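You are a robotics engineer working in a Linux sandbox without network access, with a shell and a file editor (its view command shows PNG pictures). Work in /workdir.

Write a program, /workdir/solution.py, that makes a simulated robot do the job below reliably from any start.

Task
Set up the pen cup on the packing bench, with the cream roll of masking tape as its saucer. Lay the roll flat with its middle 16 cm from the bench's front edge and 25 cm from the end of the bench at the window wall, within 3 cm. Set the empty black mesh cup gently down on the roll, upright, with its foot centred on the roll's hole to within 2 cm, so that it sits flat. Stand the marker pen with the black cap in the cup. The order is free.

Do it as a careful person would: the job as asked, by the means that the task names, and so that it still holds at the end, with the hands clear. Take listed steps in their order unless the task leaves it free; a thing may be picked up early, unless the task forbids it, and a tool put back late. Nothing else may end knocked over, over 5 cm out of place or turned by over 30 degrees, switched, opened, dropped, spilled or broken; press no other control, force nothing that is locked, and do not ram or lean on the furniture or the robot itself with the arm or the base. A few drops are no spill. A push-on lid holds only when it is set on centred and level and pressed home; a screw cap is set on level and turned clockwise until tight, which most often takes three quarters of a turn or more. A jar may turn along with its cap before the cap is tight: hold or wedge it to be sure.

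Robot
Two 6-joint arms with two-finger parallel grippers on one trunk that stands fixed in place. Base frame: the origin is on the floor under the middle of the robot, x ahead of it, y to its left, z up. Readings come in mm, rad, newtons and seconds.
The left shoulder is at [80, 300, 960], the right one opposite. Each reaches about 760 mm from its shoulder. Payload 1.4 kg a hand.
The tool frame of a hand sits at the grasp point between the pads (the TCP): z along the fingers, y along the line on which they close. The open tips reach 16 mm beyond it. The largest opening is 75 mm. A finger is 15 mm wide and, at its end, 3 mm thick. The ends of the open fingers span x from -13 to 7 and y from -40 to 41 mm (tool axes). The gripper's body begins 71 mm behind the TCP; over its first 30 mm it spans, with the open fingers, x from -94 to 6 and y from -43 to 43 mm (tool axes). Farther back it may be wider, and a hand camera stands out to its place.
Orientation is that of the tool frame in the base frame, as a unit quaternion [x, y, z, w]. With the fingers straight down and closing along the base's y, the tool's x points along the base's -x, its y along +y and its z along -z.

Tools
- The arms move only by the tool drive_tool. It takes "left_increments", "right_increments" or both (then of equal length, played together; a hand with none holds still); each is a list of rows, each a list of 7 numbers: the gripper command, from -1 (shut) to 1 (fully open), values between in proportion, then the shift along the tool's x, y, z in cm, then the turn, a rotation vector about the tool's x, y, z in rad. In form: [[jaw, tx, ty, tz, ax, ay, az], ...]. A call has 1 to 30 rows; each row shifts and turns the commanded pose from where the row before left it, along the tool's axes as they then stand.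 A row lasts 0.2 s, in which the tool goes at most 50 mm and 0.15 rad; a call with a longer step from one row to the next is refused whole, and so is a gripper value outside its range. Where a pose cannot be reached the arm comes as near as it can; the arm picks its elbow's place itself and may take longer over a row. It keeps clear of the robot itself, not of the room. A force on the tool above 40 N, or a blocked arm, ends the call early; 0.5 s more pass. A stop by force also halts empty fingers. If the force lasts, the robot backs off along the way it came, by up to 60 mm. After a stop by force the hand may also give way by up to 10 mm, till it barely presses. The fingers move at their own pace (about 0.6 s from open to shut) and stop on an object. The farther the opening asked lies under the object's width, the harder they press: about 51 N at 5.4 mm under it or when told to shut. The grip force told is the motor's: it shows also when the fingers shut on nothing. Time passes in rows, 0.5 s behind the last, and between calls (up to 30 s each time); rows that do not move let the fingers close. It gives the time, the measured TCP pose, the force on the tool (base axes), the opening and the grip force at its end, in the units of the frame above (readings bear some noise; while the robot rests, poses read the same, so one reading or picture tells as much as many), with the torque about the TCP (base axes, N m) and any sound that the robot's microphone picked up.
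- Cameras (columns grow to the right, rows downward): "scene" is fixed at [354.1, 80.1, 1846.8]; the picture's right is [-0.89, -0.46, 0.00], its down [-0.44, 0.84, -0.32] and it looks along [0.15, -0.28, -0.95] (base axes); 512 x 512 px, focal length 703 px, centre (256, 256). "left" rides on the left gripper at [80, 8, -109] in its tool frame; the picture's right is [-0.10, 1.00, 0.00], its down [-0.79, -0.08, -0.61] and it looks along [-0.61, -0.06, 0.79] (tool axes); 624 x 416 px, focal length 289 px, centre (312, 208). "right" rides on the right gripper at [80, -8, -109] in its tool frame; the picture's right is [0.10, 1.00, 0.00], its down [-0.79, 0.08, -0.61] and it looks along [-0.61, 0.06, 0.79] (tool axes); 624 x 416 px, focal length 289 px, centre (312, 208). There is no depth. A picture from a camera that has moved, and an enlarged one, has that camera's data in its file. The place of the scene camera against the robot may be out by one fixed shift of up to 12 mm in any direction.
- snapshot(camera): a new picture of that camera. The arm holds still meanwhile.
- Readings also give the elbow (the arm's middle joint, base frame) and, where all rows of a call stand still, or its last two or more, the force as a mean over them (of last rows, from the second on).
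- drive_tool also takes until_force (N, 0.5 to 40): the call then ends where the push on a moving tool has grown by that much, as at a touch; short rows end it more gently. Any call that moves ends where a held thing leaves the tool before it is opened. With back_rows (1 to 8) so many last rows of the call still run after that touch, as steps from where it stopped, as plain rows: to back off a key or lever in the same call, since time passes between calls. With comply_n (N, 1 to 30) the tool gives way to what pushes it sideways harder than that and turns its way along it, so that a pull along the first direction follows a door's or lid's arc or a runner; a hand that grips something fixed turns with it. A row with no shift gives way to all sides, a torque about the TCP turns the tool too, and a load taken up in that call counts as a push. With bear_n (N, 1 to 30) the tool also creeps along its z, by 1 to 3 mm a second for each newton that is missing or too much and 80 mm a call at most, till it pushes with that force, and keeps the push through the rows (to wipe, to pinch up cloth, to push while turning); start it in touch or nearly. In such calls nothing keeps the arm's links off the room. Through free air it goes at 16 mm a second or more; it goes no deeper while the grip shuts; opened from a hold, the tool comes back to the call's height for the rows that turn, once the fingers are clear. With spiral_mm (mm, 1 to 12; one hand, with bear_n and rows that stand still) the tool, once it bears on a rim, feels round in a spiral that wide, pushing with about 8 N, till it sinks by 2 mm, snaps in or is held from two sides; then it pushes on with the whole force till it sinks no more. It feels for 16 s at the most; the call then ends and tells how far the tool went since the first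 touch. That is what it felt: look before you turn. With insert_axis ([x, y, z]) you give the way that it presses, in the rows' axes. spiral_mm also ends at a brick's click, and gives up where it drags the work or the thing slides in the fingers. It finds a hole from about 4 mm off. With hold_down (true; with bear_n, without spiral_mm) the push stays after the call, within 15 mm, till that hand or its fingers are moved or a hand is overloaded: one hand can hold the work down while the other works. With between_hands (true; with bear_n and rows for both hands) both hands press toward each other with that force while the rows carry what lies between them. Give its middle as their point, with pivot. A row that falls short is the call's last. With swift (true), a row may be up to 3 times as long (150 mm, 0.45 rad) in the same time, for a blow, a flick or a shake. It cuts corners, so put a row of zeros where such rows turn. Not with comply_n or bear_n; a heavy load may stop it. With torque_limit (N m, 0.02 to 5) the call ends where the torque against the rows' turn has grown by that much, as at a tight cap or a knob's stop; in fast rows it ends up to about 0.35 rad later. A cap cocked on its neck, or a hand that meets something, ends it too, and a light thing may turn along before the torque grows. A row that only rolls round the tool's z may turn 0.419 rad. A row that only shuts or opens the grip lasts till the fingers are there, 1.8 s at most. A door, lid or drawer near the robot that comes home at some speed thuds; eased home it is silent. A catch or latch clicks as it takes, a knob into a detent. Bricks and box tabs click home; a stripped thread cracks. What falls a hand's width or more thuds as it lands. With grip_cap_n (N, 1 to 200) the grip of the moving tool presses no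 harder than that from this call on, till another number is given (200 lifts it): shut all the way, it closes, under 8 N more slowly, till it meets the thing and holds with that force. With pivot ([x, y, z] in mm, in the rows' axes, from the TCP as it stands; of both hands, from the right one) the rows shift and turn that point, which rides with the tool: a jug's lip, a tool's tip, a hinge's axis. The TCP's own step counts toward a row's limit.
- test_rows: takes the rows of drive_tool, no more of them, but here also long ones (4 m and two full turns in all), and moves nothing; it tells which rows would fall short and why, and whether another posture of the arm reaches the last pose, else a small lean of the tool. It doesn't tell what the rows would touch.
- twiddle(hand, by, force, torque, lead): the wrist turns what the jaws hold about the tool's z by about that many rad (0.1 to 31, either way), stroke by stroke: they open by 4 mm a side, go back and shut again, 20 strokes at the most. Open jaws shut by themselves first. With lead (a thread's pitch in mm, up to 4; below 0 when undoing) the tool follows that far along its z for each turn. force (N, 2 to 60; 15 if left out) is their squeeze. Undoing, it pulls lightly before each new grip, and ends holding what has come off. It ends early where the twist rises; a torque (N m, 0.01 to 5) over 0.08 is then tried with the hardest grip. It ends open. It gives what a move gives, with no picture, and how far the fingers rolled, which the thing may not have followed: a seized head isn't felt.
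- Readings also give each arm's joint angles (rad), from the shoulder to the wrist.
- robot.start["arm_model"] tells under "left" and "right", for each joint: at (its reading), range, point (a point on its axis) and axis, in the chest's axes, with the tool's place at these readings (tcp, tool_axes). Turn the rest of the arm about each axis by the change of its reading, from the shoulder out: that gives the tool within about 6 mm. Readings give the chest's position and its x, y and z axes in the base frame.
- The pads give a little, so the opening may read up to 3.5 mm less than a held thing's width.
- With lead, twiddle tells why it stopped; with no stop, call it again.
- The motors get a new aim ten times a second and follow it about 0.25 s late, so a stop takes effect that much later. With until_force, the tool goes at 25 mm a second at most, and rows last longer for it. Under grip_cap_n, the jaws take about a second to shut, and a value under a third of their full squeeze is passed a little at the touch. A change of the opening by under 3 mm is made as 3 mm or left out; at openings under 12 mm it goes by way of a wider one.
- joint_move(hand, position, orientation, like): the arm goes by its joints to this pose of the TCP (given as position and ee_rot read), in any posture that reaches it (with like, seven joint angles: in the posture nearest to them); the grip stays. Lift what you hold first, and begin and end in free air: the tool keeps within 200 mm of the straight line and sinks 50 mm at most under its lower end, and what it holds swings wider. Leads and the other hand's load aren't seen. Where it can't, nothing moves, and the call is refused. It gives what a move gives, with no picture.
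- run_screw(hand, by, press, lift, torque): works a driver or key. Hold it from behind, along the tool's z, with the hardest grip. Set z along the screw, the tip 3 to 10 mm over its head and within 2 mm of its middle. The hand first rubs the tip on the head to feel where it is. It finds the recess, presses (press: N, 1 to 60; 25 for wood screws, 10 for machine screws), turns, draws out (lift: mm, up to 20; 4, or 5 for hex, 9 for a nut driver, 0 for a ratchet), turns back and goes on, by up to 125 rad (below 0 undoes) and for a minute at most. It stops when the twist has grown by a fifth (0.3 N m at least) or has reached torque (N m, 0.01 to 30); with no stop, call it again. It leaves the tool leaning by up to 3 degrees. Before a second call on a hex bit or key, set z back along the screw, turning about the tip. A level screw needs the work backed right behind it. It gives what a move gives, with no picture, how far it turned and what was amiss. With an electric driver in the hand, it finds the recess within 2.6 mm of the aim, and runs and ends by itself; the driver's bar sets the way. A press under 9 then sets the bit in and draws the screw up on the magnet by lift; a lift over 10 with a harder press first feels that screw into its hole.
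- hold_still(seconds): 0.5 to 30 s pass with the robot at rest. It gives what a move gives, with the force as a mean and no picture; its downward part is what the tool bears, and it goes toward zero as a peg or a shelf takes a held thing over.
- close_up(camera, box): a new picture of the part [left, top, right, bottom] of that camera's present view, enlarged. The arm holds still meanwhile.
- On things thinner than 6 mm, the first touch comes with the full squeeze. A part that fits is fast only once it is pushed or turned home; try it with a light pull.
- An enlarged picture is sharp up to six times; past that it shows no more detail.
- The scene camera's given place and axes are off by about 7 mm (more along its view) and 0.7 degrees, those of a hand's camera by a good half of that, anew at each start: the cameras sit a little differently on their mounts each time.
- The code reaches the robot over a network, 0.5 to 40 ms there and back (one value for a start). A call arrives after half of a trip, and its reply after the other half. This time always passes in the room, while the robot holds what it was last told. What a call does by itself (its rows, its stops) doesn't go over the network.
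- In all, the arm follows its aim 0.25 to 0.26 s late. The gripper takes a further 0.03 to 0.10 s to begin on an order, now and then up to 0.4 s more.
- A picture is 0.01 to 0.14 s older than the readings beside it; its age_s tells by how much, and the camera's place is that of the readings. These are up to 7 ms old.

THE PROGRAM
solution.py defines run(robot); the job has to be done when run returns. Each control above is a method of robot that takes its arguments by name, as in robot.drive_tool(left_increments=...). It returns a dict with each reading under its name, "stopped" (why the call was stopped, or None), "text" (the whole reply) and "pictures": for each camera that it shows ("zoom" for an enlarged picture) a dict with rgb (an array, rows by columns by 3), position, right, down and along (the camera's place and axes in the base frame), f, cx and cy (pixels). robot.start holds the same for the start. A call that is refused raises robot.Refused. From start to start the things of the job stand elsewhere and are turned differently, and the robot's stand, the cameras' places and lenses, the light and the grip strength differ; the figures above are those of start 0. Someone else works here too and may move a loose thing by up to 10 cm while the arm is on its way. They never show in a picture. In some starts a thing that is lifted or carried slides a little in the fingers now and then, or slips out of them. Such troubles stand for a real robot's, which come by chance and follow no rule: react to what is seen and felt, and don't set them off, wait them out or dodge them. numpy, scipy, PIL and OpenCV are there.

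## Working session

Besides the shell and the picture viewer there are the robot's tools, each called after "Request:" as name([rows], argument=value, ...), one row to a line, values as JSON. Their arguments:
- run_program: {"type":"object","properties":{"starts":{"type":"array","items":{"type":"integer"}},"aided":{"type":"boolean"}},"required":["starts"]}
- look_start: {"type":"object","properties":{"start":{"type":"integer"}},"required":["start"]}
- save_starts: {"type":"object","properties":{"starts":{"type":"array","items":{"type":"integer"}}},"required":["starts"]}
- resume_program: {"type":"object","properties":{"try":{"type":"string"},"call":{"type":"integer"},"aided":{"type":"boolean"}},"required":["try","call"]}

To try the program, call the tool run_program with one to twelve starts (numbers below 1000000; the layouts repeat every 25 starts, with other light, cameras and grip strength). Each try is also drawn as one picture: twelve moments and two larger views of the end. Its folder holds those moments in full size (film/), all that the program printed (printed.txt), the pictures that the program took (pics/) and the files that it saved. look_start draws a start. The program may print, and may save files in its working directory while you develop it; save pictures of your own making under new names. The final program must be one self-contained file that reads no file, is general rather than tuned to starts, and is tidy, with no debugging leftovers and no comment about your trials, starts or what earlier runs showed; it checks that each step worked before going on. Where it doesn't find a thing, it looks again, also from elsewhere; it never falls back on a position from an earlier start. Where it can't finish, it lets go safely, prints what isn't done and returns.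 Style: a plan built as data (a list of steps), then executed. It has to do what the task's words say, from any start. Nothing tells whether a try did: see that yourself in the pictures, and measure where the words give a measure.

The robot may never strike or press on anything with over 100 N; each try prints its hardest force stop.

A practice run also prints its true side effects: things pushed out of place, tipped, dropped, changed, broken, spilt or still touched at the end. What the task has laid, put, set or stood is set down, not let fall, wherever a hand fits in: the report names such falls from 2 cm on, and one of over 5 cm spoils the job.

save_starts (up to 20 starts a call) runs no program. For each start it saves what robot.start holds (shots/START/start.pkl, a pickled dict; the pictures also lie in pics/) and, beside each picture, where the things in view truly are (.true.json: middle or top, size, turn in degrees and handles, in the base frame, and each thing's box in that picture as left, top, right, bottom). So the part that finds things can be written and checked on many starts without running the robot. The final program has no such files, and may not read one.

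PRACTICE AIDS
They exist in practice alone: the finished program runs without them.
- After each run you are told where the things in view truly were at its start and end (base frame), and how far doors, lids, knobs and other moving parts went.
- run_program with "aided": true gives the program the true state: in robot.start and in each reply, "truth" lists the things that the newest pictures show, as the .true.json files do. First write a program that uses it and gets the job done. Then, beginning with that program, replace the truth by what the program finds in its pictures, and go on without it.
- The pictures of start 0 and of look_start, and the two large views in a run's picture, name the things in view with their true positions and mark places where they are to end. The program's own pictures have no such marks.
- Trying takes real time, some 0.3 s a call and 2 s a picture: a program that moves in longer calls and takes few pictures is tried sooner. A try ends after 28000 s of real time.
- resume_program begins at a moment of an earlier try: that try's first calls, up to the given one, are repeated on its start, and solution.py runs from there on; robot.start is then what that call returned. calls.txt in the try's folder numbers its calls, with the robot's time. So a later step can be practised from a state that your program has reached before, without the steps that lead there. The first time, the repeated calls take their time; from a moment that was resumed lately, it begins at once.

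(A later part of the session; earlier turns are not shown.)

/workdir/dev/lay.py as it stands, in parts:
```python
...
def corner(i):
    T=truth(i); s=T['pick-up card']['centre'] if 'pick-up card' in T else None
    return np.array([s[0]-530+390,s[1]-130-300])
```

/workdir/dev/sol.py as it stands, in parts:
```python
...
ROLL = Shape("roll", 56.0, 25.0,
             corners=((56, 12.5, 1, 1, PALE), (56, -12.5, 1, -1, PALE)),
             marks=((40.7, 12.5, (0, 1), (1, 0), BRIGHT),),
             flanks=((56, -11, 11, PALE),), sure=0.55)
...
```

View /workdir/runs/008_start6/film.png

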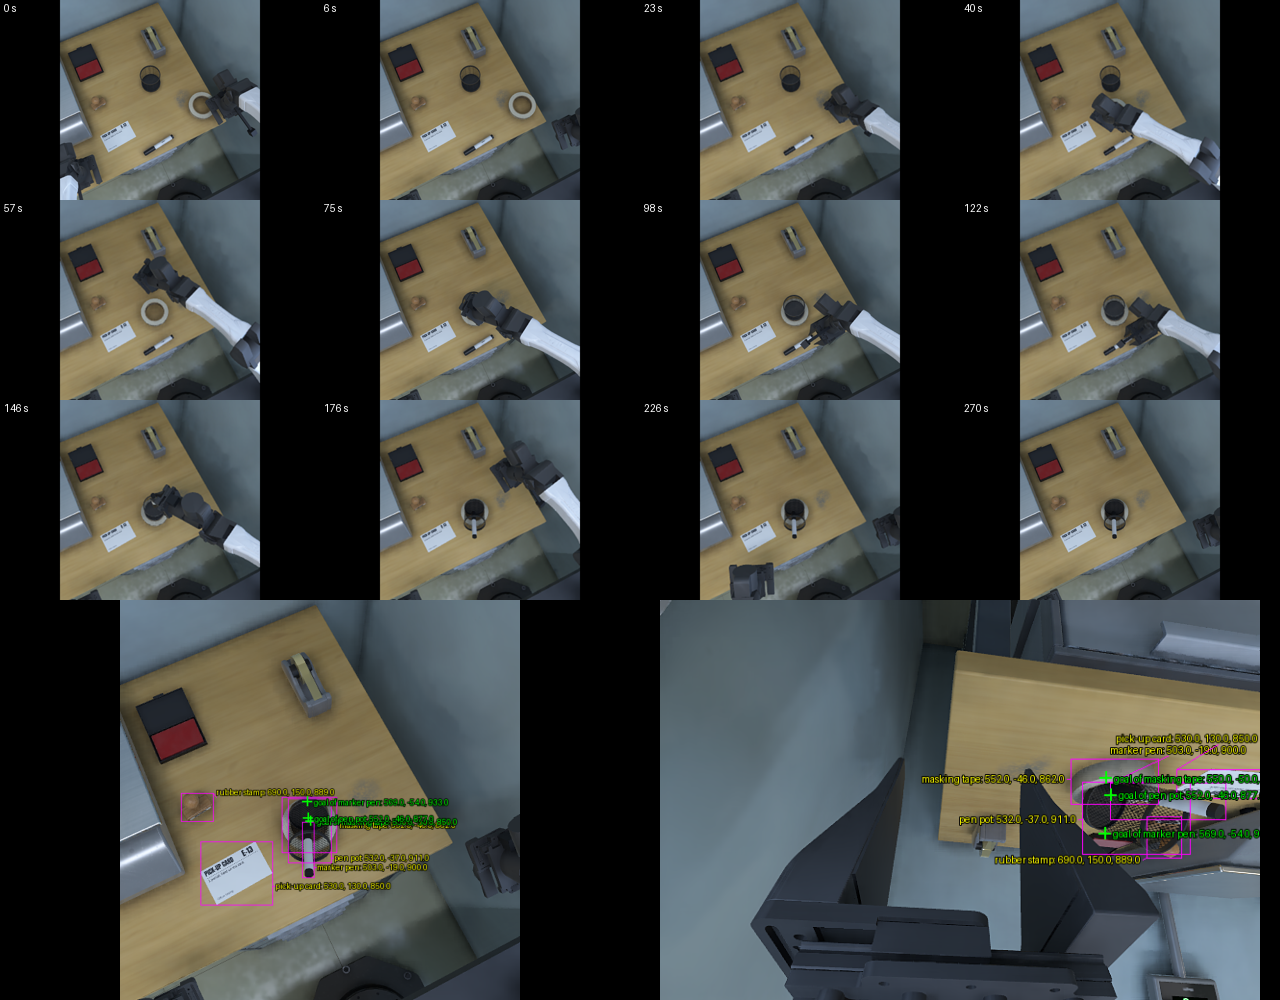

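```bash
cd /workdir
cat > dev/s.sh <<'E'
#!/bin/bash
# s.sh RUN START [from-pattern] [n]
f=$(ls -d /workdir/runs/$(printf %03d $1)_start$2)/log.txt
grep -v "^      v\|choose:" $f | sed -n "/${3:-.}/,\$p" | head -${4:-60} | sed 's/ mounts [0-9]//; s/corner.*dz [-0-9.]*//' | cut -c1-200
E
chmod +x dev/s.sh; dev/s.sh 8 3 "set the cup" 50; echo ------; dev/s.sh 8 5 "set the cup" 48
```

```text
set the cup on the roll
   [59 t56] match: right cup d[ 2.5 -2.5  0.8] 1.1deg bias [-1.  10.9  4.5] twist [ 1.   1.7 -1. ]
   [62 t60] match: right cup d[-5.1  5.9  2.6] 1.1deg bias [-5.8 15.4  7.6] twist [ 1.4  2.1 -1.9]
   [71 t69] sink: short 5.2 miss [ 0.7 -0.8  5.2] lag [ 0.5 -1.6 -4.6]
   [72 t69] match: right cup d[-0.1 -2.2  2. ] 0.5deg bias [-5.4 13.3  9.7] twist [ 1.5  1.6 -2. ]
   [73 t70] set_jaw: 0 -> 5.8
   [76 t74] check_load: [ 41.2 -37.9  23. ] [-0.902, 0.029, -0.431] tilt 1.9 err [-1.1  2.3  0.7] open 5.8 TRUE roll[554, -47, 862]t0 cup[711, -45, 925]t2 pen[434, 21, 859]t0
   [81 t79] check_load: [ 40.4 -38.   23.1] [-0.902, 0.027, -0.431] tilt 0.6 err [-0.9  0.4  0. ] open 5.8 TRUE roll[554, -47, 862]t0 cup[556, -46, 957]t1 pen[434, 21, 859]t0
   [85 t83] sink: short 21.6 miss [-0.3 -0.4 21.6] lag [ -3.5  -2.  -12.3]
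the cup met something on its way down
   [90 t90] sink: short 22.4 miss [ 3.5  2.5 22.4] lag [0.1 0.8 8.8]
   [100 t99] survey:  cup [174.9 257.2] z924 t0 roll [162.5 250.7] z862 t0 pen [ 41.5 318.1] z859 t90 stands False TRUE roll[554, -47, 862]t0 cup[566, -41, 924]t0 pen[434, 21, 859]t0
set the cup on the roll
   [104 t107] match: right cup d[ 9.2 -4.3 -7.1] 1.0deg bias [ 3.1 10.6  2.8] twist [ 0.7  1.8 -1.4]
   [107 t111] match: right cup d[-1.5  2.9  1.4] 0.3deg bias [ 1.6 13.9  4.4] twist [ 0.5  1.7 -1.3]
   [115 t118] sink: short None miss [-0.1  0.3 -0.2] lag [-0.2 -1.8 -7.1]
   [116 t118] match: right cup d[-0.9  2.3  1.1] 0.2deg bias [ 0.7 16.1  5.4] twist [ 0.6  1.8 -1.4]
   [117 t120] set_jaw: 0 -> 4.0
   [120 t122] check_load: [25.2 36.4 38.1] [-0.617, 0.006, -0.787] tilt 0.2 err [-0.3  0.2 -0.6] open 4.0 TRUE roll[554, -47, 862]t0 cup[569, -43, 947]t0 pen[434, 21, 859]t0
   [124 t125] check_load: [26.4 36.2 37.5] [-0.606, -0.01, -0.796] tilt 1.0 err [-1.1 -2.1 -0.8] open 4.0 TRUE roll[554, -47, 862]t0 cup[553, -46, 951]t0 pen[434, 21, 859]t0
   [134 t133] sink: short -1.2 miss [ 1.7  1.  -1.2] lag [ 1.1 -1.3 -3.7]
   [142 t141] survey:  cup [166.1 251.3] z924 t0 roll [162.6 250.7] z862 t0 pen [ 41.5 318. ] z859 t90 stands False TRUE roll[554, -47, 862]t0 cup[558, -47, 924]t0 pen[434, 21, 859]t0
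stand the pen in the cup
   [146 t148] match: right pen d[-1.  -2.8 -7.7] 1.8deg bias [-1.7 13.5 -2.4] twist [ 0.9  1.8 -3.1]
   [149 t151] match: right pen d[ 1.3 -2.7 -0.4] 0.2deg bias [-0.5 10.8 -2.8] twist [ 0.9  1.8 -3.3]
   [167 t165] sink: short None miss [0.1 0.5 0.6] lag [ 3.3  6.1 21.9]
   [168 t165] match: right pen d[-1.6  0.4 -0.9] 0.4deg bias [-1.8 11.2 -3.6] twist [ 0.9  1.8 -2.9]
   [169 t166] set_jaw: 0 -> 15.8
   !! call 172 stopped in row 4 (right hand): the held thing left the tool; the commanded pose is now the measured one ['stopped in row 4 (right hand): the held thing left the tool; the commanded pose
the right hand was stopped: stopped in row 4 (right hand): the held thing left the tool; the commanded pose is now the measured one
   [179 t179] survey:  cup [166.1 251.2] z924 t0 roll [162.6 250.7] z862 t0 pen [ 40.6 313.1] z859 t90 stands False TRUE roll[554, -47, 862]t0 cup[558, -47, 924]t0 pen[433, 16, 859]t0
stand the pen in the cup
   [183 t186] match: right pen d[0.5 1.8 0.7] 0.3deg bias [-1.5 13.1 -2.9] twist [ 0.9  1.8 -3.1]
   [185 t188] match: right pen d[ 1.3 -2.5  0. ] 0.3deg bias [-0.3 10.6 -2.9] twist [ 0.9  1.8 -3.3]
   [202 t202] sink: short None miss [-0.2  0.3  0.7] lag [ 1.1  4.4 21.8]
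   [203 t202] match: right pen d[-1.8  0.6 -1. ] 0.4deg bias [-1.9 11.3 -3.8] twist [ 0.9  1.8 -3. ]
   [206 t204] sink: short 1.6 miss [ 1.1 -0.1  1.6] lag [ 2.3  4.2 21. ]
   [207 t205] set_jaw: 0 -> 15.8
   [211 t210] check_load: [43.5 -1.8 20.3] [0.976, -0.012, 0.216] tilt 90.8 err [-0.2 -0.7  2.5] open 15.8 TRUE roll[554, -47, 862]t0 cup[558, -47, 924]t0 pen[431, 15, 876]t3
   [214 t216] check_load: [45.3  0.3 18.1] [0.978, -0.002, 0.211] tilt 178.3 err [-3.8 -0.3 12.9] open 15.8 TRUE roll[554, -47, 862]t0 cup[558, -47, 924]t0 pen[465, -87, 934]t92
   [215 t216] match: right cup d[-1.  -2.9 12.3] 1.0deg bias [-2.   8.   9.9] twist [ 0.9  1.1 -3.6]
   [218 t220] check_load: [45.3  0.3 18.1] [0.978, -0.002, 0.211] tilt 176.8 err [-2.7  4.5 -1. ] open 15.8 TRUE roll[554, -47, 862]t0 cup[558, -47, 924]t0 pen[466, -89, 1061]t93
   [235 t241] sink: short 1.6 miss [0.6 0.4 1.6] lag [0.9 1.2 8.7]
   [245 t249] survey:  cup [166.2 251.3] z924 t0 roll [162.6 250.7] z862 t0 pen [174.6 249.4] z944 t179 stands True TRUE roll[554, -47, 862]t0 cup[558, -47, 924]t0 pen[565, -48, 946]t90
all done
cpu 26.8 calls 245 pics 73
------
set the cup on the roll
   [59 t59] match: right cup d[ 0.5  3.7 -2.8] 0.8deg bias [ 0.9  9.8 -2.2] twist [-0.3 -0.2 -0.1]
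   [63 t64] match: right cup d[-2.5  1.4  3.5] 1.0deg bias [-2.2  9.9  1.6] twist [-0.2  0.7 -0.4]
   [70 t72] sink: short 8.9 miss [-0.   0.   8.9] lag [-0.  -1.4 -4.2]
the fingers met something over the cup
   [78 t79] survey:  cup [316.  231.6] z899 t0 roll [163.6 251.5] z862 t0 pen [ 28.6 342.8] z859 t90 stands False TRUE roll[557, -45, 862]t0 cup[710, -66, 899]t0 pen[420, 47, 859]t0
set the cup on the roll
   [82 t87] match: right cup d[ 2.7 -1.8 -3.6] 0.9deg bias [ 1.4  9.3 -0.5] twist [-0.6  0.   0. ]
   [85 t91] match: right cup d[-8.3  0.3  1.2] 0.8deg bias [-6.   9.3  1. ] twist [-0.3 -0.3 -0.6]
   [96 t101] sink: short None miss [-0.1  0.2 -0. ] lag [ 0.5 -1.2  0.2]
   [97 t101] match: right cup d[6.3 1.  0.4] 0.4deg bias [ 0.1 10.2  1.3] twist [-0.3  0.1 -0.5]
   [100 t104] reach: miss [1.2 0.7 1.8] [-0.1 -0.1 -0. ] lag [ 0.9 -0.3  6.2]
   [101 t105] set_jaw: 0 -> 8.1
   [104 t109] check_load: [ 43.1 -35.6  16.5] [-0.923, 0.005, -0.384] tilt 0.9 err [ 0.8 -2.   0.8] open 7.9 TRUE roll[557, -45, 862]t0 cup[713, -59, 922]t1 pen[420, 47, 859]t0
   [109 t114] check_load: [ 43.3 -35.5  16.8] [-0.923, 0.004, -0.386] tilt 0.3 err [-1.1 -3.7  1.1] open 7.9 TRUE roll[557, -45, 862]t0 cup[559, -41, 951]t0 pen[420, 47, 859]t0
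   [113 t118] sink: short 18.4 miss [-0.9 -0.7 18.4] lag [ -2.7  -3.2 -13.9]
the cup met something on its way down
   [117 t124] sink: short 24.7 miss [ 1.5  1.9 24.7] lag [-0.7 -0.5  0.6]
   [127 t132] survey:  cup [171.2 260.6] z924 t0 roll [163.5 251.6] z862 t0 pen [ 28.6 342.8] z859 t90 stands False TRUE roll[557, -45, 862]t0 cup[565, -37, 924]t0 pen[420, 47, 859]t0
set the cup on the roll
   [131 t141] match: right cup d[ 0.8 -4.6 -2.4] 0.3deg bias [ 0.7  6.  -1.3] twist [-0.6  0.  -0.3]
   [133 t144] match: right cup d[-1.7  0.8  1.9] 0.2deg bias [-1.3  6.5  0.6] twist [-0.6  0.3 -0.3]
   [138 t148] reach: miss [ 0.3  0.4 -2.6] [0.  0.1 0. ] lag [ -0.4   0.7 -11.4]
   [141 t152] sink: short None miss [-0.3 -1.  -0.4] lag [ -0.2  -0.9 -10.4]
   [142 t152] match: right cup d[ 1.7 -1.9  1. ] 0.2deg bias [0.3 4.8 1.5] twist [-0.7  0.4 -0.2]
   [143 t153] set_jaw: 0 -> 4.6
   [146 t156] check_load: [ 24.6 -39.6  36. ] [-0.637, 0.052, -0.769] tilt 2.7 err [-0.   1.5 -0.2] open 4.5 TRUE roll[557, -45, 862]t0 cup[562, -38, 949]t3 pen[420, 47, 859]t0
   [150 t159] check_load: [ 24.1 -39.7  35.7] [-0.637, 0.054, -0.769] tilt 0.4 err [ 1.6 -0.3  0.7] open 4.5 TRUE roll[557, -45, 862]t0 cup[554, -46, 951]t1 pen[420, 47, 859]t0
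   [158 t166] sink: short 0.6 miss [0.7 0.4 0.6] lag [ -3.7   0.6 -14.4]
   [167 t174] survey:  cup [162.9 252.7] z924 t0 roll [163.6 251.5] z862 t0 pen [ 28.6 342.9] z859 t90 stands False TRUE roll[557, -45, 862]t0 cup[557, -45, 924]t0 pen[420, 47, 859]t0
stand the pen in the cup
   [171 t182] match: left pen d[-10.7  -2.4  -4. ] 3.8deg bias [-7.3  1.8 -2.5] twist [ 0.6 -0.  -3.8]
   [174 t185] match: left pen d[-0.2 -0.6 -0.9] 0.1deg bias [-7.4  1.1 -3.4] twist [ 0.7 -0.  -3.9]
   [179 t189] reach: miss [-1.2  1.1 -3.2] [0.  0.3 0. ] lag [-1.4 -0.1 -6.1]
   [182 t193] sink: short 12.7 miss [ 1.  -0.6 12.7] lag [ 0.1 -1.4  2.8]
the fingers met something over the pen
   [191 t201] survey:  cup [162.9 252.7] z924 t0 roll [163.6 251.5] z862 t0 pen [ 28.6 342.9] z859 t90 stands False TRUE roll[557, -45, 862]t0 cup[557, -45, 924]t0 pen[420, 47, 859]t0
stand the pen in the cup
   [195 t209] match: left pen d[0.2 0.9 0.6] 0.2deg bias [-7.   2.  -2.8] twist [ 0.7 -0.  -4.1]
   [197 t211] match: left pen d[ 2.   0.9 -0.1] 0.5deg bias [-5.4  3.  -2.9] twist [ 0.6 -0.  -3.6]
   [212 t224] sink: short None miss [-0.3 -0.6  0.6] lag [ 0.9 -1.7 14.9]
   [213 t224] match: left pen d[-2.2 -2.1 -1.2] 0.1deg bias [-7.4  0.9 -4.1] twist [ 0.6 -0.  -3.7]
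   [221 t230] sink: short 1.5 miss [1.2 0.8 1.5] lag [ 6.6  1.4 20.3]
   [222 t232] set_jaw: 0 -> 15.8
   [225 t235] check_load: [44.8 -0.6 20.5] [0.979, -0.011, 0.202] tilt 90.8 err [3.8 3.3 0.5] open 15.8 TRUE roll[557, -45, 862]t0 cup[557, -45, 924]t0 pen[418, 43, 875]t1
   [228 t241] check_load: [44.7 -0.9 20.1] [0.98, -0.014, 0.2] tilt 177.0 err [10.3  0.4  8. ] open 15.8 TRUE roll[557, -45, 862]t0 cup[557, -45, 924]t0 pen[463, 13, 948]t93
   [229 t241] match: left cup d[13.3  1.6  8.8] 0.4deg bias [5.4 2.4 4. ] twist [ 0.7  0.3 -3.9]
   [232 t244] check_load: [44.7 -0.9 20.1] [0.98, -0.014, 0.2] tilt 176.8 err [-2.1 -0.4  1. ] open 15.8 TRUE roll[557, -45, 862]t0 cup[557, -45, 924]t0 pen[463, 13, 1061]t93
```

```bash
cd /workdir && ls && wc -l src/*.py dev/*.py && cat build.sh
```

```text
build.sh
dev
pics
runs
shots
solution.py
src
start0
view
   346 src/1_see.py
   268 src/2_hand.py
   237 src/3_bench.py
   502 src/4_job.py
    26 dev/base.py
    44 dev/cal.py
     9 dev/draw.py
    74 dev/fake.py
    47 dev/fing.py
    92 dev/hook.py
    33 dev/kin.py
     9 dev/lay.py
    49 dev/lk.py
    14 dev/mont.py
     4 dev/showlog.py
  1353 dev/sol.py
    18 dev/t1.py
    17 dev/t2.py
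    11 dev/t3.py
    15 dev/t4.py
   224 dev/vis.py
  3392 total
#!/bin/bash
cd /workdir; cat src/1_see.py src/2_hand.py src/3_bench.py src/4_job.py > dev/sol.py; cp dev/sol.py solution.py
if [ "$1" = dev ]; then cat dev/hook.py $2 >> solution.py; fi
python3 -c "import solution" && wc -l solution.py
```

```bash
cd /workdir && cat src/1_see.py
```

```text
"""Lays the tape roll at its place on the bench, sets the mesh cup on it and stands the marker in the cup.

Things are found by fitting their outlines to the pictures. All places are kept as the scene camera sees
them; each hand learns from its own camera how its readings differ from that. Lengths are in mm.
"""
import copy
from dataclasses import dataclass
from typing import Callable

import cv2
import numpy as np
from scipy.spatial.transform import Rotation, Slerp

FROM_FRONT, FROM_END = 160.0, 250.0
BENCH_TOP, SLAB = 850.0, 28.0
UP = np.array([0.0, 0.0, 1.0])
DARK, BRIGHT, PALE = range(3)
RANDOM = np.random.default_rng(0)


class Trouble(Exception):
    """A step went otherwise than planned: the robot lets go, looks again and retries."""


def unit(vector):
    vector = np.asarray(vector, float)
    return vector / np.maximum(np.linalg.norm(vector, axis=-1, keepdims=True), 1e-9)


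def level(vector):
    return np.asarray(vector, float) * [1, 1, 0]


def norm(vector):
    return float(np.linalg.norm(vector))


def turn(rotvec):
    return Rotation.from_rotvec(rotvec).as_matrix()


def rotvec_of(matrix):
    return Rotation.from_matrix(matrix).as_rotvec()


def angle_between(a, b):
    return float(np.arctan2(norm(np.cross(a, b)), np.dot(a, b)))


def swing_onto(a, b):
    """The least turn that takes direction a to direction b."""
    return turn(unit(np.cross(a, b)) * angle_between(a, b))


# ---------------------------------------------------------------- the things and how they are seen

@dataclass(frozen=True)
class Shape:
    """A solid of revolution; heights count along its axis from its middle, and each edge names the cue that
    is high on its inner side."""
    name: str
    radius: float
    length: float
    corners: tuple  # radius, height, outer (1) or inner (-1) wall, upper (1) or lower (-1) face, cue
    marks: tuple    # radius, height, the face's normal, the way to the inner side (both radial, axial), cue
    flanks: tuple   # radius, from height, to height, cue
    sure: float     # share of the outline that has to match


ROLL = Shape("roll", 56.0, 25.0,
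             corners=((56, 12.5, 1, 1, PALE), (56, -12.5, 1, -1, PALE)),
             marks=((40.7, 12.5, (0, 1), (1, 0), BRIGHT),),
             flanks=((56, -11, 11, PALE),), sure=0.55)
CUP = Shape("cup", 40.0, 98.0,
            corners=((40.8, 49, 1, 1, DARK), (40.8, 42.9, 1, -1, DARK), (37.8, 49, -1, 1, DARK),
                     (37.8, 42.7, -1, -1, DARK), (39.6, -49, 1, -1, DARK), (41, -39.5, 1, 1, DARK)),
            marks=(),
            flanks=((39.5, -36, 39, DARK),), sure=0.5)
PEN = Shape("pen", 9.0, 135.0,
            corners=((7.2, 67.5, 1, 1, DARK), (8.2, -67.5, 1, -1, DARK)),
            marks=((8.5, 18.7, (1, 0), (0, -1), BRIGHT), (8.3, -59.5, (1, 0), (0, 1), BRIGHT)),
            flanks=((8.8, 22, 62, DARK), (8.4, -57, 16, PALE)), sure=0.7)


@dataclass
class Thing:
    """A shape at a place. The cup's axis points to its mouth, the pen's to its cap."""
    shape: Shape
    middle: np.ndarray
    axis: np.ndarray
    quality: float = 0.0
    share: float = 0.0

    def along(self, height):
        return self.middle + height * self.axis

    @property
    def foot(self):
        return self.along(-np.sign(self.axis[2]) * self.shape.length / 2)

    @property
    def tilt(self):
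        return angle_between(self.axis, UP)

    @property
    def top(self):
        return self.middle[2] + half_height(self.shape, self.axis)

    @property
    def sure(self):
        return self.quality >= self.shape.sure

    def skin(self):
        """Points on the circles round its ends and its middle."""
        first = unit(np.cross(self.axis, [0.3, 0.5, 0.1]))
        ring = turn(np.outer(np.arange(12) * np.pi / 6, self.axis)) @ first * self.shape.radius
        return np.concatenate([self.along(k * self.shape.length) + ring for k in (-0.5, 0, 0.5)])


def half_height(shape, axis):
    upright = np.minimum(np.abs(axis[..., 2]), 1)
    return upright * shape.length / 2 + np.sqrt(1 - upright ** 2) * shape.radius


def eye_frames(middle, axis, eye):
    """For things at these places, the rows (towards the eye, sideways, axis)."""
    out = eye - middle
    first = unit(out - np.sum(out * axis, -1, keepdims=True) * axis)
    return np.stack([first, np.cross(axis, first), axis], -2)


def outline(thing, eye):
    """The edge points that show, in the thing's eye frame, with their tangents, inward directions and cues."""
    shape = thing.shape
    far, _, high = eye_frames(thing.middle, thing.axis, eye) @ (eye - thing.middle)
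    parts = []

    def circle(radius, height, inward, cue, shows):
        angle = np.linspace(-np.pi, np.pi, int(np.clip(1.2 * radius, 16, 64)), endpoint=False) + 0.04
        out = np.c_[np.cos(angle), np.sin(angle), 0 * angle]
        out = out[shows(far * out[:, 0] - radius, high - height)]
        parts.append((radius * out + height * UP, np.cross(UP, out), inward[0] * out + inward[1] * UP,
                      np.full(len(out), cue)))

    for radius, height, wall, face, cue in shape.corners:
        circle(radius, height, (-wall, -face), cue, lambda a, b: (wall * a > 0) != (face * b > 0))
    for radius, height, normal, inward, cue in shape.marks:
        circle(radius, height, inward, cue, lambda a, b: normal[0] * a + normal[1] * b > 0.15 * np.hypot(a, b))
    for radius, low, top, cue in shape.flanks:
        if far > 1.5 * radius:
            heights = np.linspace(low, top, max(3, int((top - low) / 5)))[:, None]
            ones = np.ones_like(heights)
            for sign in (1, -1):
                out = np.array([radius / far, sign * np.sqrt(1 - (radius / far) ** 2), 0.0])
                parts.append((radius * out + heights * UP, ones * UP, -ones * out, np.full(len(heights), cue)))
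    points, tangents, inward, cues = (np.concatenate(column) for column in zip(*parts))
    keep = np.ones(len(points), bool)
    if shape is CUP and high > CUP.length / 2:
        # The black rim doesn't show against the cup's own black floor.
        viewpoint = np.array([far, 0, high])
        behind = viewpoint + (points - viewpoint) * ((high + 45) / (high - points[:, 2:]))
        keep = (points[:, 2] < 0) | (np.hypot(behind[:, 0], behind[:, 1]) > CUP.radius + 1.5)
    return points[keep], tangents[keep], inward[keep], cues[keep]


def robust_step(rows, offset, weight, prior, drift, scale):
    """A least-squares step that pays little heed to stray edges; prior and drift tie it to the first guess."""
    step = np.zeros(rows.shape[1])
    for width in (3 * scale, 2 * scale, scale, scale):
        w = weight / (1 + ((offset - rows @ step) / width) ** 2) ** 2
        step = np.linalg.solve(rows.T @ (rows * w[:, None]) + prior, rows.T @ (w * offset) - prior @ drift)
    return step


class View:
    """A picture with its camera, and maps of its colours relative to the bench's wood."""

    def __init__(self, picture, wood=None):
        self.eye = np.array(picture["position"], float)
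        self.axes = np.array([picture["right"], picture["down"], picture["along"]], float).T
        self.f = picture["f"]
        self.centre = np.array([picture["cx"], picture["cy"]]) - 0.5
        rgb = cv2.GaussianBlur(picture["rgb"].astype(np.float32), (0, 0), 0.6) + 8
        self.height, self.width = rgb.shape[:2]
        grey = rgb.mean(2)
        warm = np.log(rgb[..., 0] / rgb[..., 2])
        lit = grey > 0.7 * np.median(grey)
        woody = lit & (warm > max(0.2, np.percentile(warm[lit], 92) - 0.15))
        if wood is None or woody.mean() > 0.08:
            woody = woody if woody.any() else lit
            wood = np.median(warm[woody]), np.median(grey[woody])
        self.wood = wood
        self.warm = warm - wood[0]
        self.light = np.log(grey / wood[1])
        shade = np.sqrt(grey / wood[1])
        pale = np.clip(-self.warm / 0.4, -0.2, 1.3) * np.clip((self.light + 0.9) / 0.4, 0, 1)
        wires = 2 * round(0.6 * self.f / max(self.eye[2] - BENCH_TOP, 150)) + 1
        solid = cv2.morphologyEx(shade, cv2.MORPH_CLOSE, cv2.getStructuringElement(cv2.MORPH_ELLIPSE, (wires, wires)))
        self.cues = np.stack([-solid / 0.4, shade / 0.25, pale]).astype(np.float32)
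        self.hidden = np.zeros((self.height, self.width), np.uint8)

    def copy(self):
        twin = copy.copy(self)
        twin.hidden = self.hidden.copy()
        return twin

    def project(self, points):
        local = (np.asarray(points, float) - self.eye) @ self.axes
        return local[..., :2] / np.maximum(local[..., 2:], 1.0) * self.f + self.centre

    def on_plane(self, pixels, height):
        rays = np.c_[(pixels - self.centre) / self.f, np.ones(len(pixels))] @ self.axes.T
        return self.eye + rays * ((height - self.eye[2]) / np.minimum(rays[:, 2:], -1e-3))

    def scale(self, point):
        """Pixels to the mm at this point."""
        return self.f / norm(point - self.eye)

    def index(self, pixels):
        x, y = np.moveaxis(np.round(pixels).astype(int), -1, 0)
        return np.clip(y, 0, self.height - 1), np.clip(x, 0, self.width - 1)

    def hide(self, points, margin=3):
        """Leaves what lies behind the convex hull of these points out of all fits."""
        hull = cv2.convexHull(np.clip(self.project(points), -4000, 4000).round().astype(np.int32))
        cv2.fillConvexPoly(self.hidden, hull, 1)
        cv2.polylines(self.hidden, [hull], True, 1, 2 * int(margin) + 1)

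    def shows(self, pixels):
        y, x = self.index(pixels)
        return (x > 2) & (x < self.width - 3) & (y > 2) & (y < self.height - 3) & (self.hidden[y, x] == 0)

    def edge_frame(self, points, tangents, inward):
        """The pixels of edge points, and the edges' outward normals in the picture."""
        pixels = self.project(points)
        normals = unit(self.project(points + 0.1 * tangents) - pixels)[..., ::-1] * [1, -1]
        wrong = np.sum(normals * (self.project(points + 0.1 * inward) - pixels), -1, keepdims=True) > 0
        return pixels, np.where(wrong, -normals, normals)

    def nearest_edges(self, pixels, normals, cues, reach):
        """The offset along each normal to the likeliest step down of its cue, and that step's size."""
        offsets = np.arange(-reach - 2, reach + 2.01, 0.5)
        profile = np.zeros((len(pixels), len(offsets)), np.float32)
        for aside in (-1.0, 0.0, 1.0):
            base = pixels + aside * normals[:, ::-1] * [1, -1]
            grid = (base[:, None] + offsets[None, :, None] * normals[:, None]).astype(np.float32)
            for cue in np.unique(cues):
                profile[cues == cue] += cv2.remap(self.cues[cue], grid[cues == cue], None, cv2.INTER_LINEAR,
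                                                  borderMode=cv2.BORDER_REPLICATE) / 3
        step = (profile[:, :-6] + profile[:, 1:-5] - profile[:, 5:-1] - profile[:, 6:]) / 2
        before, here, after = step[:, :-2], step[:, 1:-1], step[:, 2:]
        offsets = offsets[4:-4]
        merit = np.where((here >= before) & (here > after), np.minimum(here, 1), 0) * np.exp(-(offsets / reach) ** 2)
        best = np.arange(len(pixels)), merit.argmax(1)
        bend = np.minimum(before[best] + after[best] - 2 * here[best], -1e-6)
        fine = np.clip(0.25 * (before[best] - after[best]) / bend, -0.25, 0.25)
        return offsets[best[1]] + fine, np.where(merit[best] > 0, here[best], 0)

    def pull(self, points, tangents, inward, cues, reach):
        """Which edge points show; for these their offsets to the picture's edges, the weights of the offsets,
        and how a shift of each point moves it across its edge. None if too few show."""
        pixels, normals = self.edge_frame(points, tangents, inward)
        seen = self.shows(pixels)
        if seen.sum() < 12:
            return None
        pixels, normals = pixels[seen], normals[seen]
        offset, size = self.nearest_edges(pixels, normals, cues[seen], reach)
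        depth = (points[seen] - self.eye) @ self.axes[:, 2]
        slope = np.c_[self.f * normals, -np.sum(normals * (pixels - self.centre), 1)] / depth[:, None] @ self.axes.T
        return seen, offset, np.clip((size - 0.1) / 0.15, 0, 1), slope

    def contrast(self, points, tangents, inward, cues, maps, gap):
        """For each set of edge points, how well the blurred cue maps fall across its edges."""
        pixels, normals = self.edge_frame(points, tangents, inward)
        inner, outer = (maps[(cues, *self.index(pixels + way * gap * normals))] for way in (-1, 1))
        return np.where(self.shows(pixels), np.clip(inner - outer, -0.3, 0.6), 0.1).mean(-1)

    def refine(self, guess, shift=10.0, swing=0.1):
        """Fits a thing's outline from a near guess; shift and swing (rad) say how far it is likely to be off.
        Shadow and glare blur the flanks, so their width is left a little free."""
        thing = Thing(guess.shape, np.array(guess.middle, float), guess.axis)
        scale = self.scale(thing.middle)
        prior = np.diag(2.0 / np.r_[np.broadcast_to(shift, 3), np.broadcast_to(swing, 3), scale, scale] ** 2)
        drift = np.zeros(8)
        widest = int(np.clip(4 * scale, 4, 10))
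        for reach in (widest, widest, 4, 3, 3, 3):
            points, tangents, inward, cues = outline(thing, self.eye)
            frame = eye_frames(thing.middle, thing.axis, self.eye)
            pulled = self.pull(thing.middle + points @ frame, tangents @ frame, inward @ frame, cues, reach)
            if pulled is None:
                return Thing(guess.shape, guess.middle, guess.axis)
            seen, offset, weight, slope = pulled
            flanks = tangents[seen, 2:] * (cues[seen, None] == [DARK, PALE])
            rows = np.c_[slope, np.cross(points[seen] @ frame, slope), flanks]
            step = robust_step(rows, offset, weight, prior, drift, max(1.0, reach / 3))
            thing.middle, thing.axis = thing.middle + step[:3], turn(step[3:6]) @ thing.axis
            drift[:6] += step[:6]
        thing.share = seen.mean()
        matched = np.abs(offset - rows @ step) < np.clip(0.8 * scale, 1.25, 2.2)
        thing.quality = float(np.mean(weight * matched)) * min(1.0, thing.share / 0.4)
        return thing

    def search(self, shape, middles, axes, shift=10.0, swing=0.1):
        """The best fit that starts from any of these many places."""
        if shape is PEN:
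            pixels = self.project(middles - 5 * axes)
            white = self.shows(pixels) & (self.cues[PALE][self.index(pixels)] > 0.4)
            if white.any():
                middles, axes = middles[white], axes[white]
        sample = Thing(shape, middles.mean(0), axes[0])
        model = outline(sample, self.eye)
        gap = max(1.5, 3.2 * self.scale(sample.middle))
        maps = np.stack([cv2.GaussianBlur(cue, (0, 0), gap / 2) for cue in self.cues])
        for size, keep in ((14, 6000), (48, 600), (len(model[0]), 600)):
            points, tangents, inward, cues = (column[np.linspace(0, len(column) - 1, size).astype(int)]
                                              for column in model)
            scores = []
            for k in range(0, len(middles), 4000):
                frames = eye_frames(middles[k:k + 4000], axes[k:k + 4000], self.eye)
                scores.append(self.contrast(middles[k:k + 4000, None] + points @ frames, tangents @ frames,
                                            inward @ frames, cues, maps, gap))
            order = np.argsort(-np.concatenate(scores))[:keep]
            middles, axes = middles[order], axes[order]
        fits = []
        while len(middles) and len(fits) < 10:
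            fits.append(self.refine(Thing(shape, middles[0], axes[0]), shift, swing))
            apart = np.linalg.norm(middles - middles[0], axis=1) + 40 * np.linalg.norm(axes - axes[0], axis=1) > 7
            middles, axes = middles[apart], axes[apart]
        best = max(fits, key=lambda fit: fit.quality * fit.share ** 0.3)
        return max(best, self.refine(best, shift, swing), key=lambda fit: fit.quality)

    def search_near(self, guess, spread, swing=0.04, count=20000):
        """The best fit about a guess that may be off by this spread along, and this swing about, each base axis."""
        middles = guess.middle + RANDOM.normal(size=(count, 3)) * spread
        axes = unit(guess.axis + np.cross(RANDOM.normal(size=(count, 3)) * swing, guess.axis))
        return self.search(guess.shape, middles, axes, swing=2 * np.array(swing))


def strewn(shape, centre, reach, tilts, count, lift=(0.0, 0.0)):
    """Random places on the bench within reach of a centre, with the axis tilted within a range (degrees)."""
    tilt, yaw = np.radians(RANDOM.uniform(*tilts, count)), RANDOM.uniform(0, 2 * np.pi, count)
    axes = np.c_[np.sin(tilt) * np.cos(yaw), np.sin(tilt) * np.sin(yaw), np.cos(tilt)]
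    heights = BENCH_TOP + half_height(shape, axes) + RANDOM.uniform(*lift, count)
    return np.c_[centre[:2] + RANDOM.uniform(-reach, reach, (count, 2)), heights], axes
```

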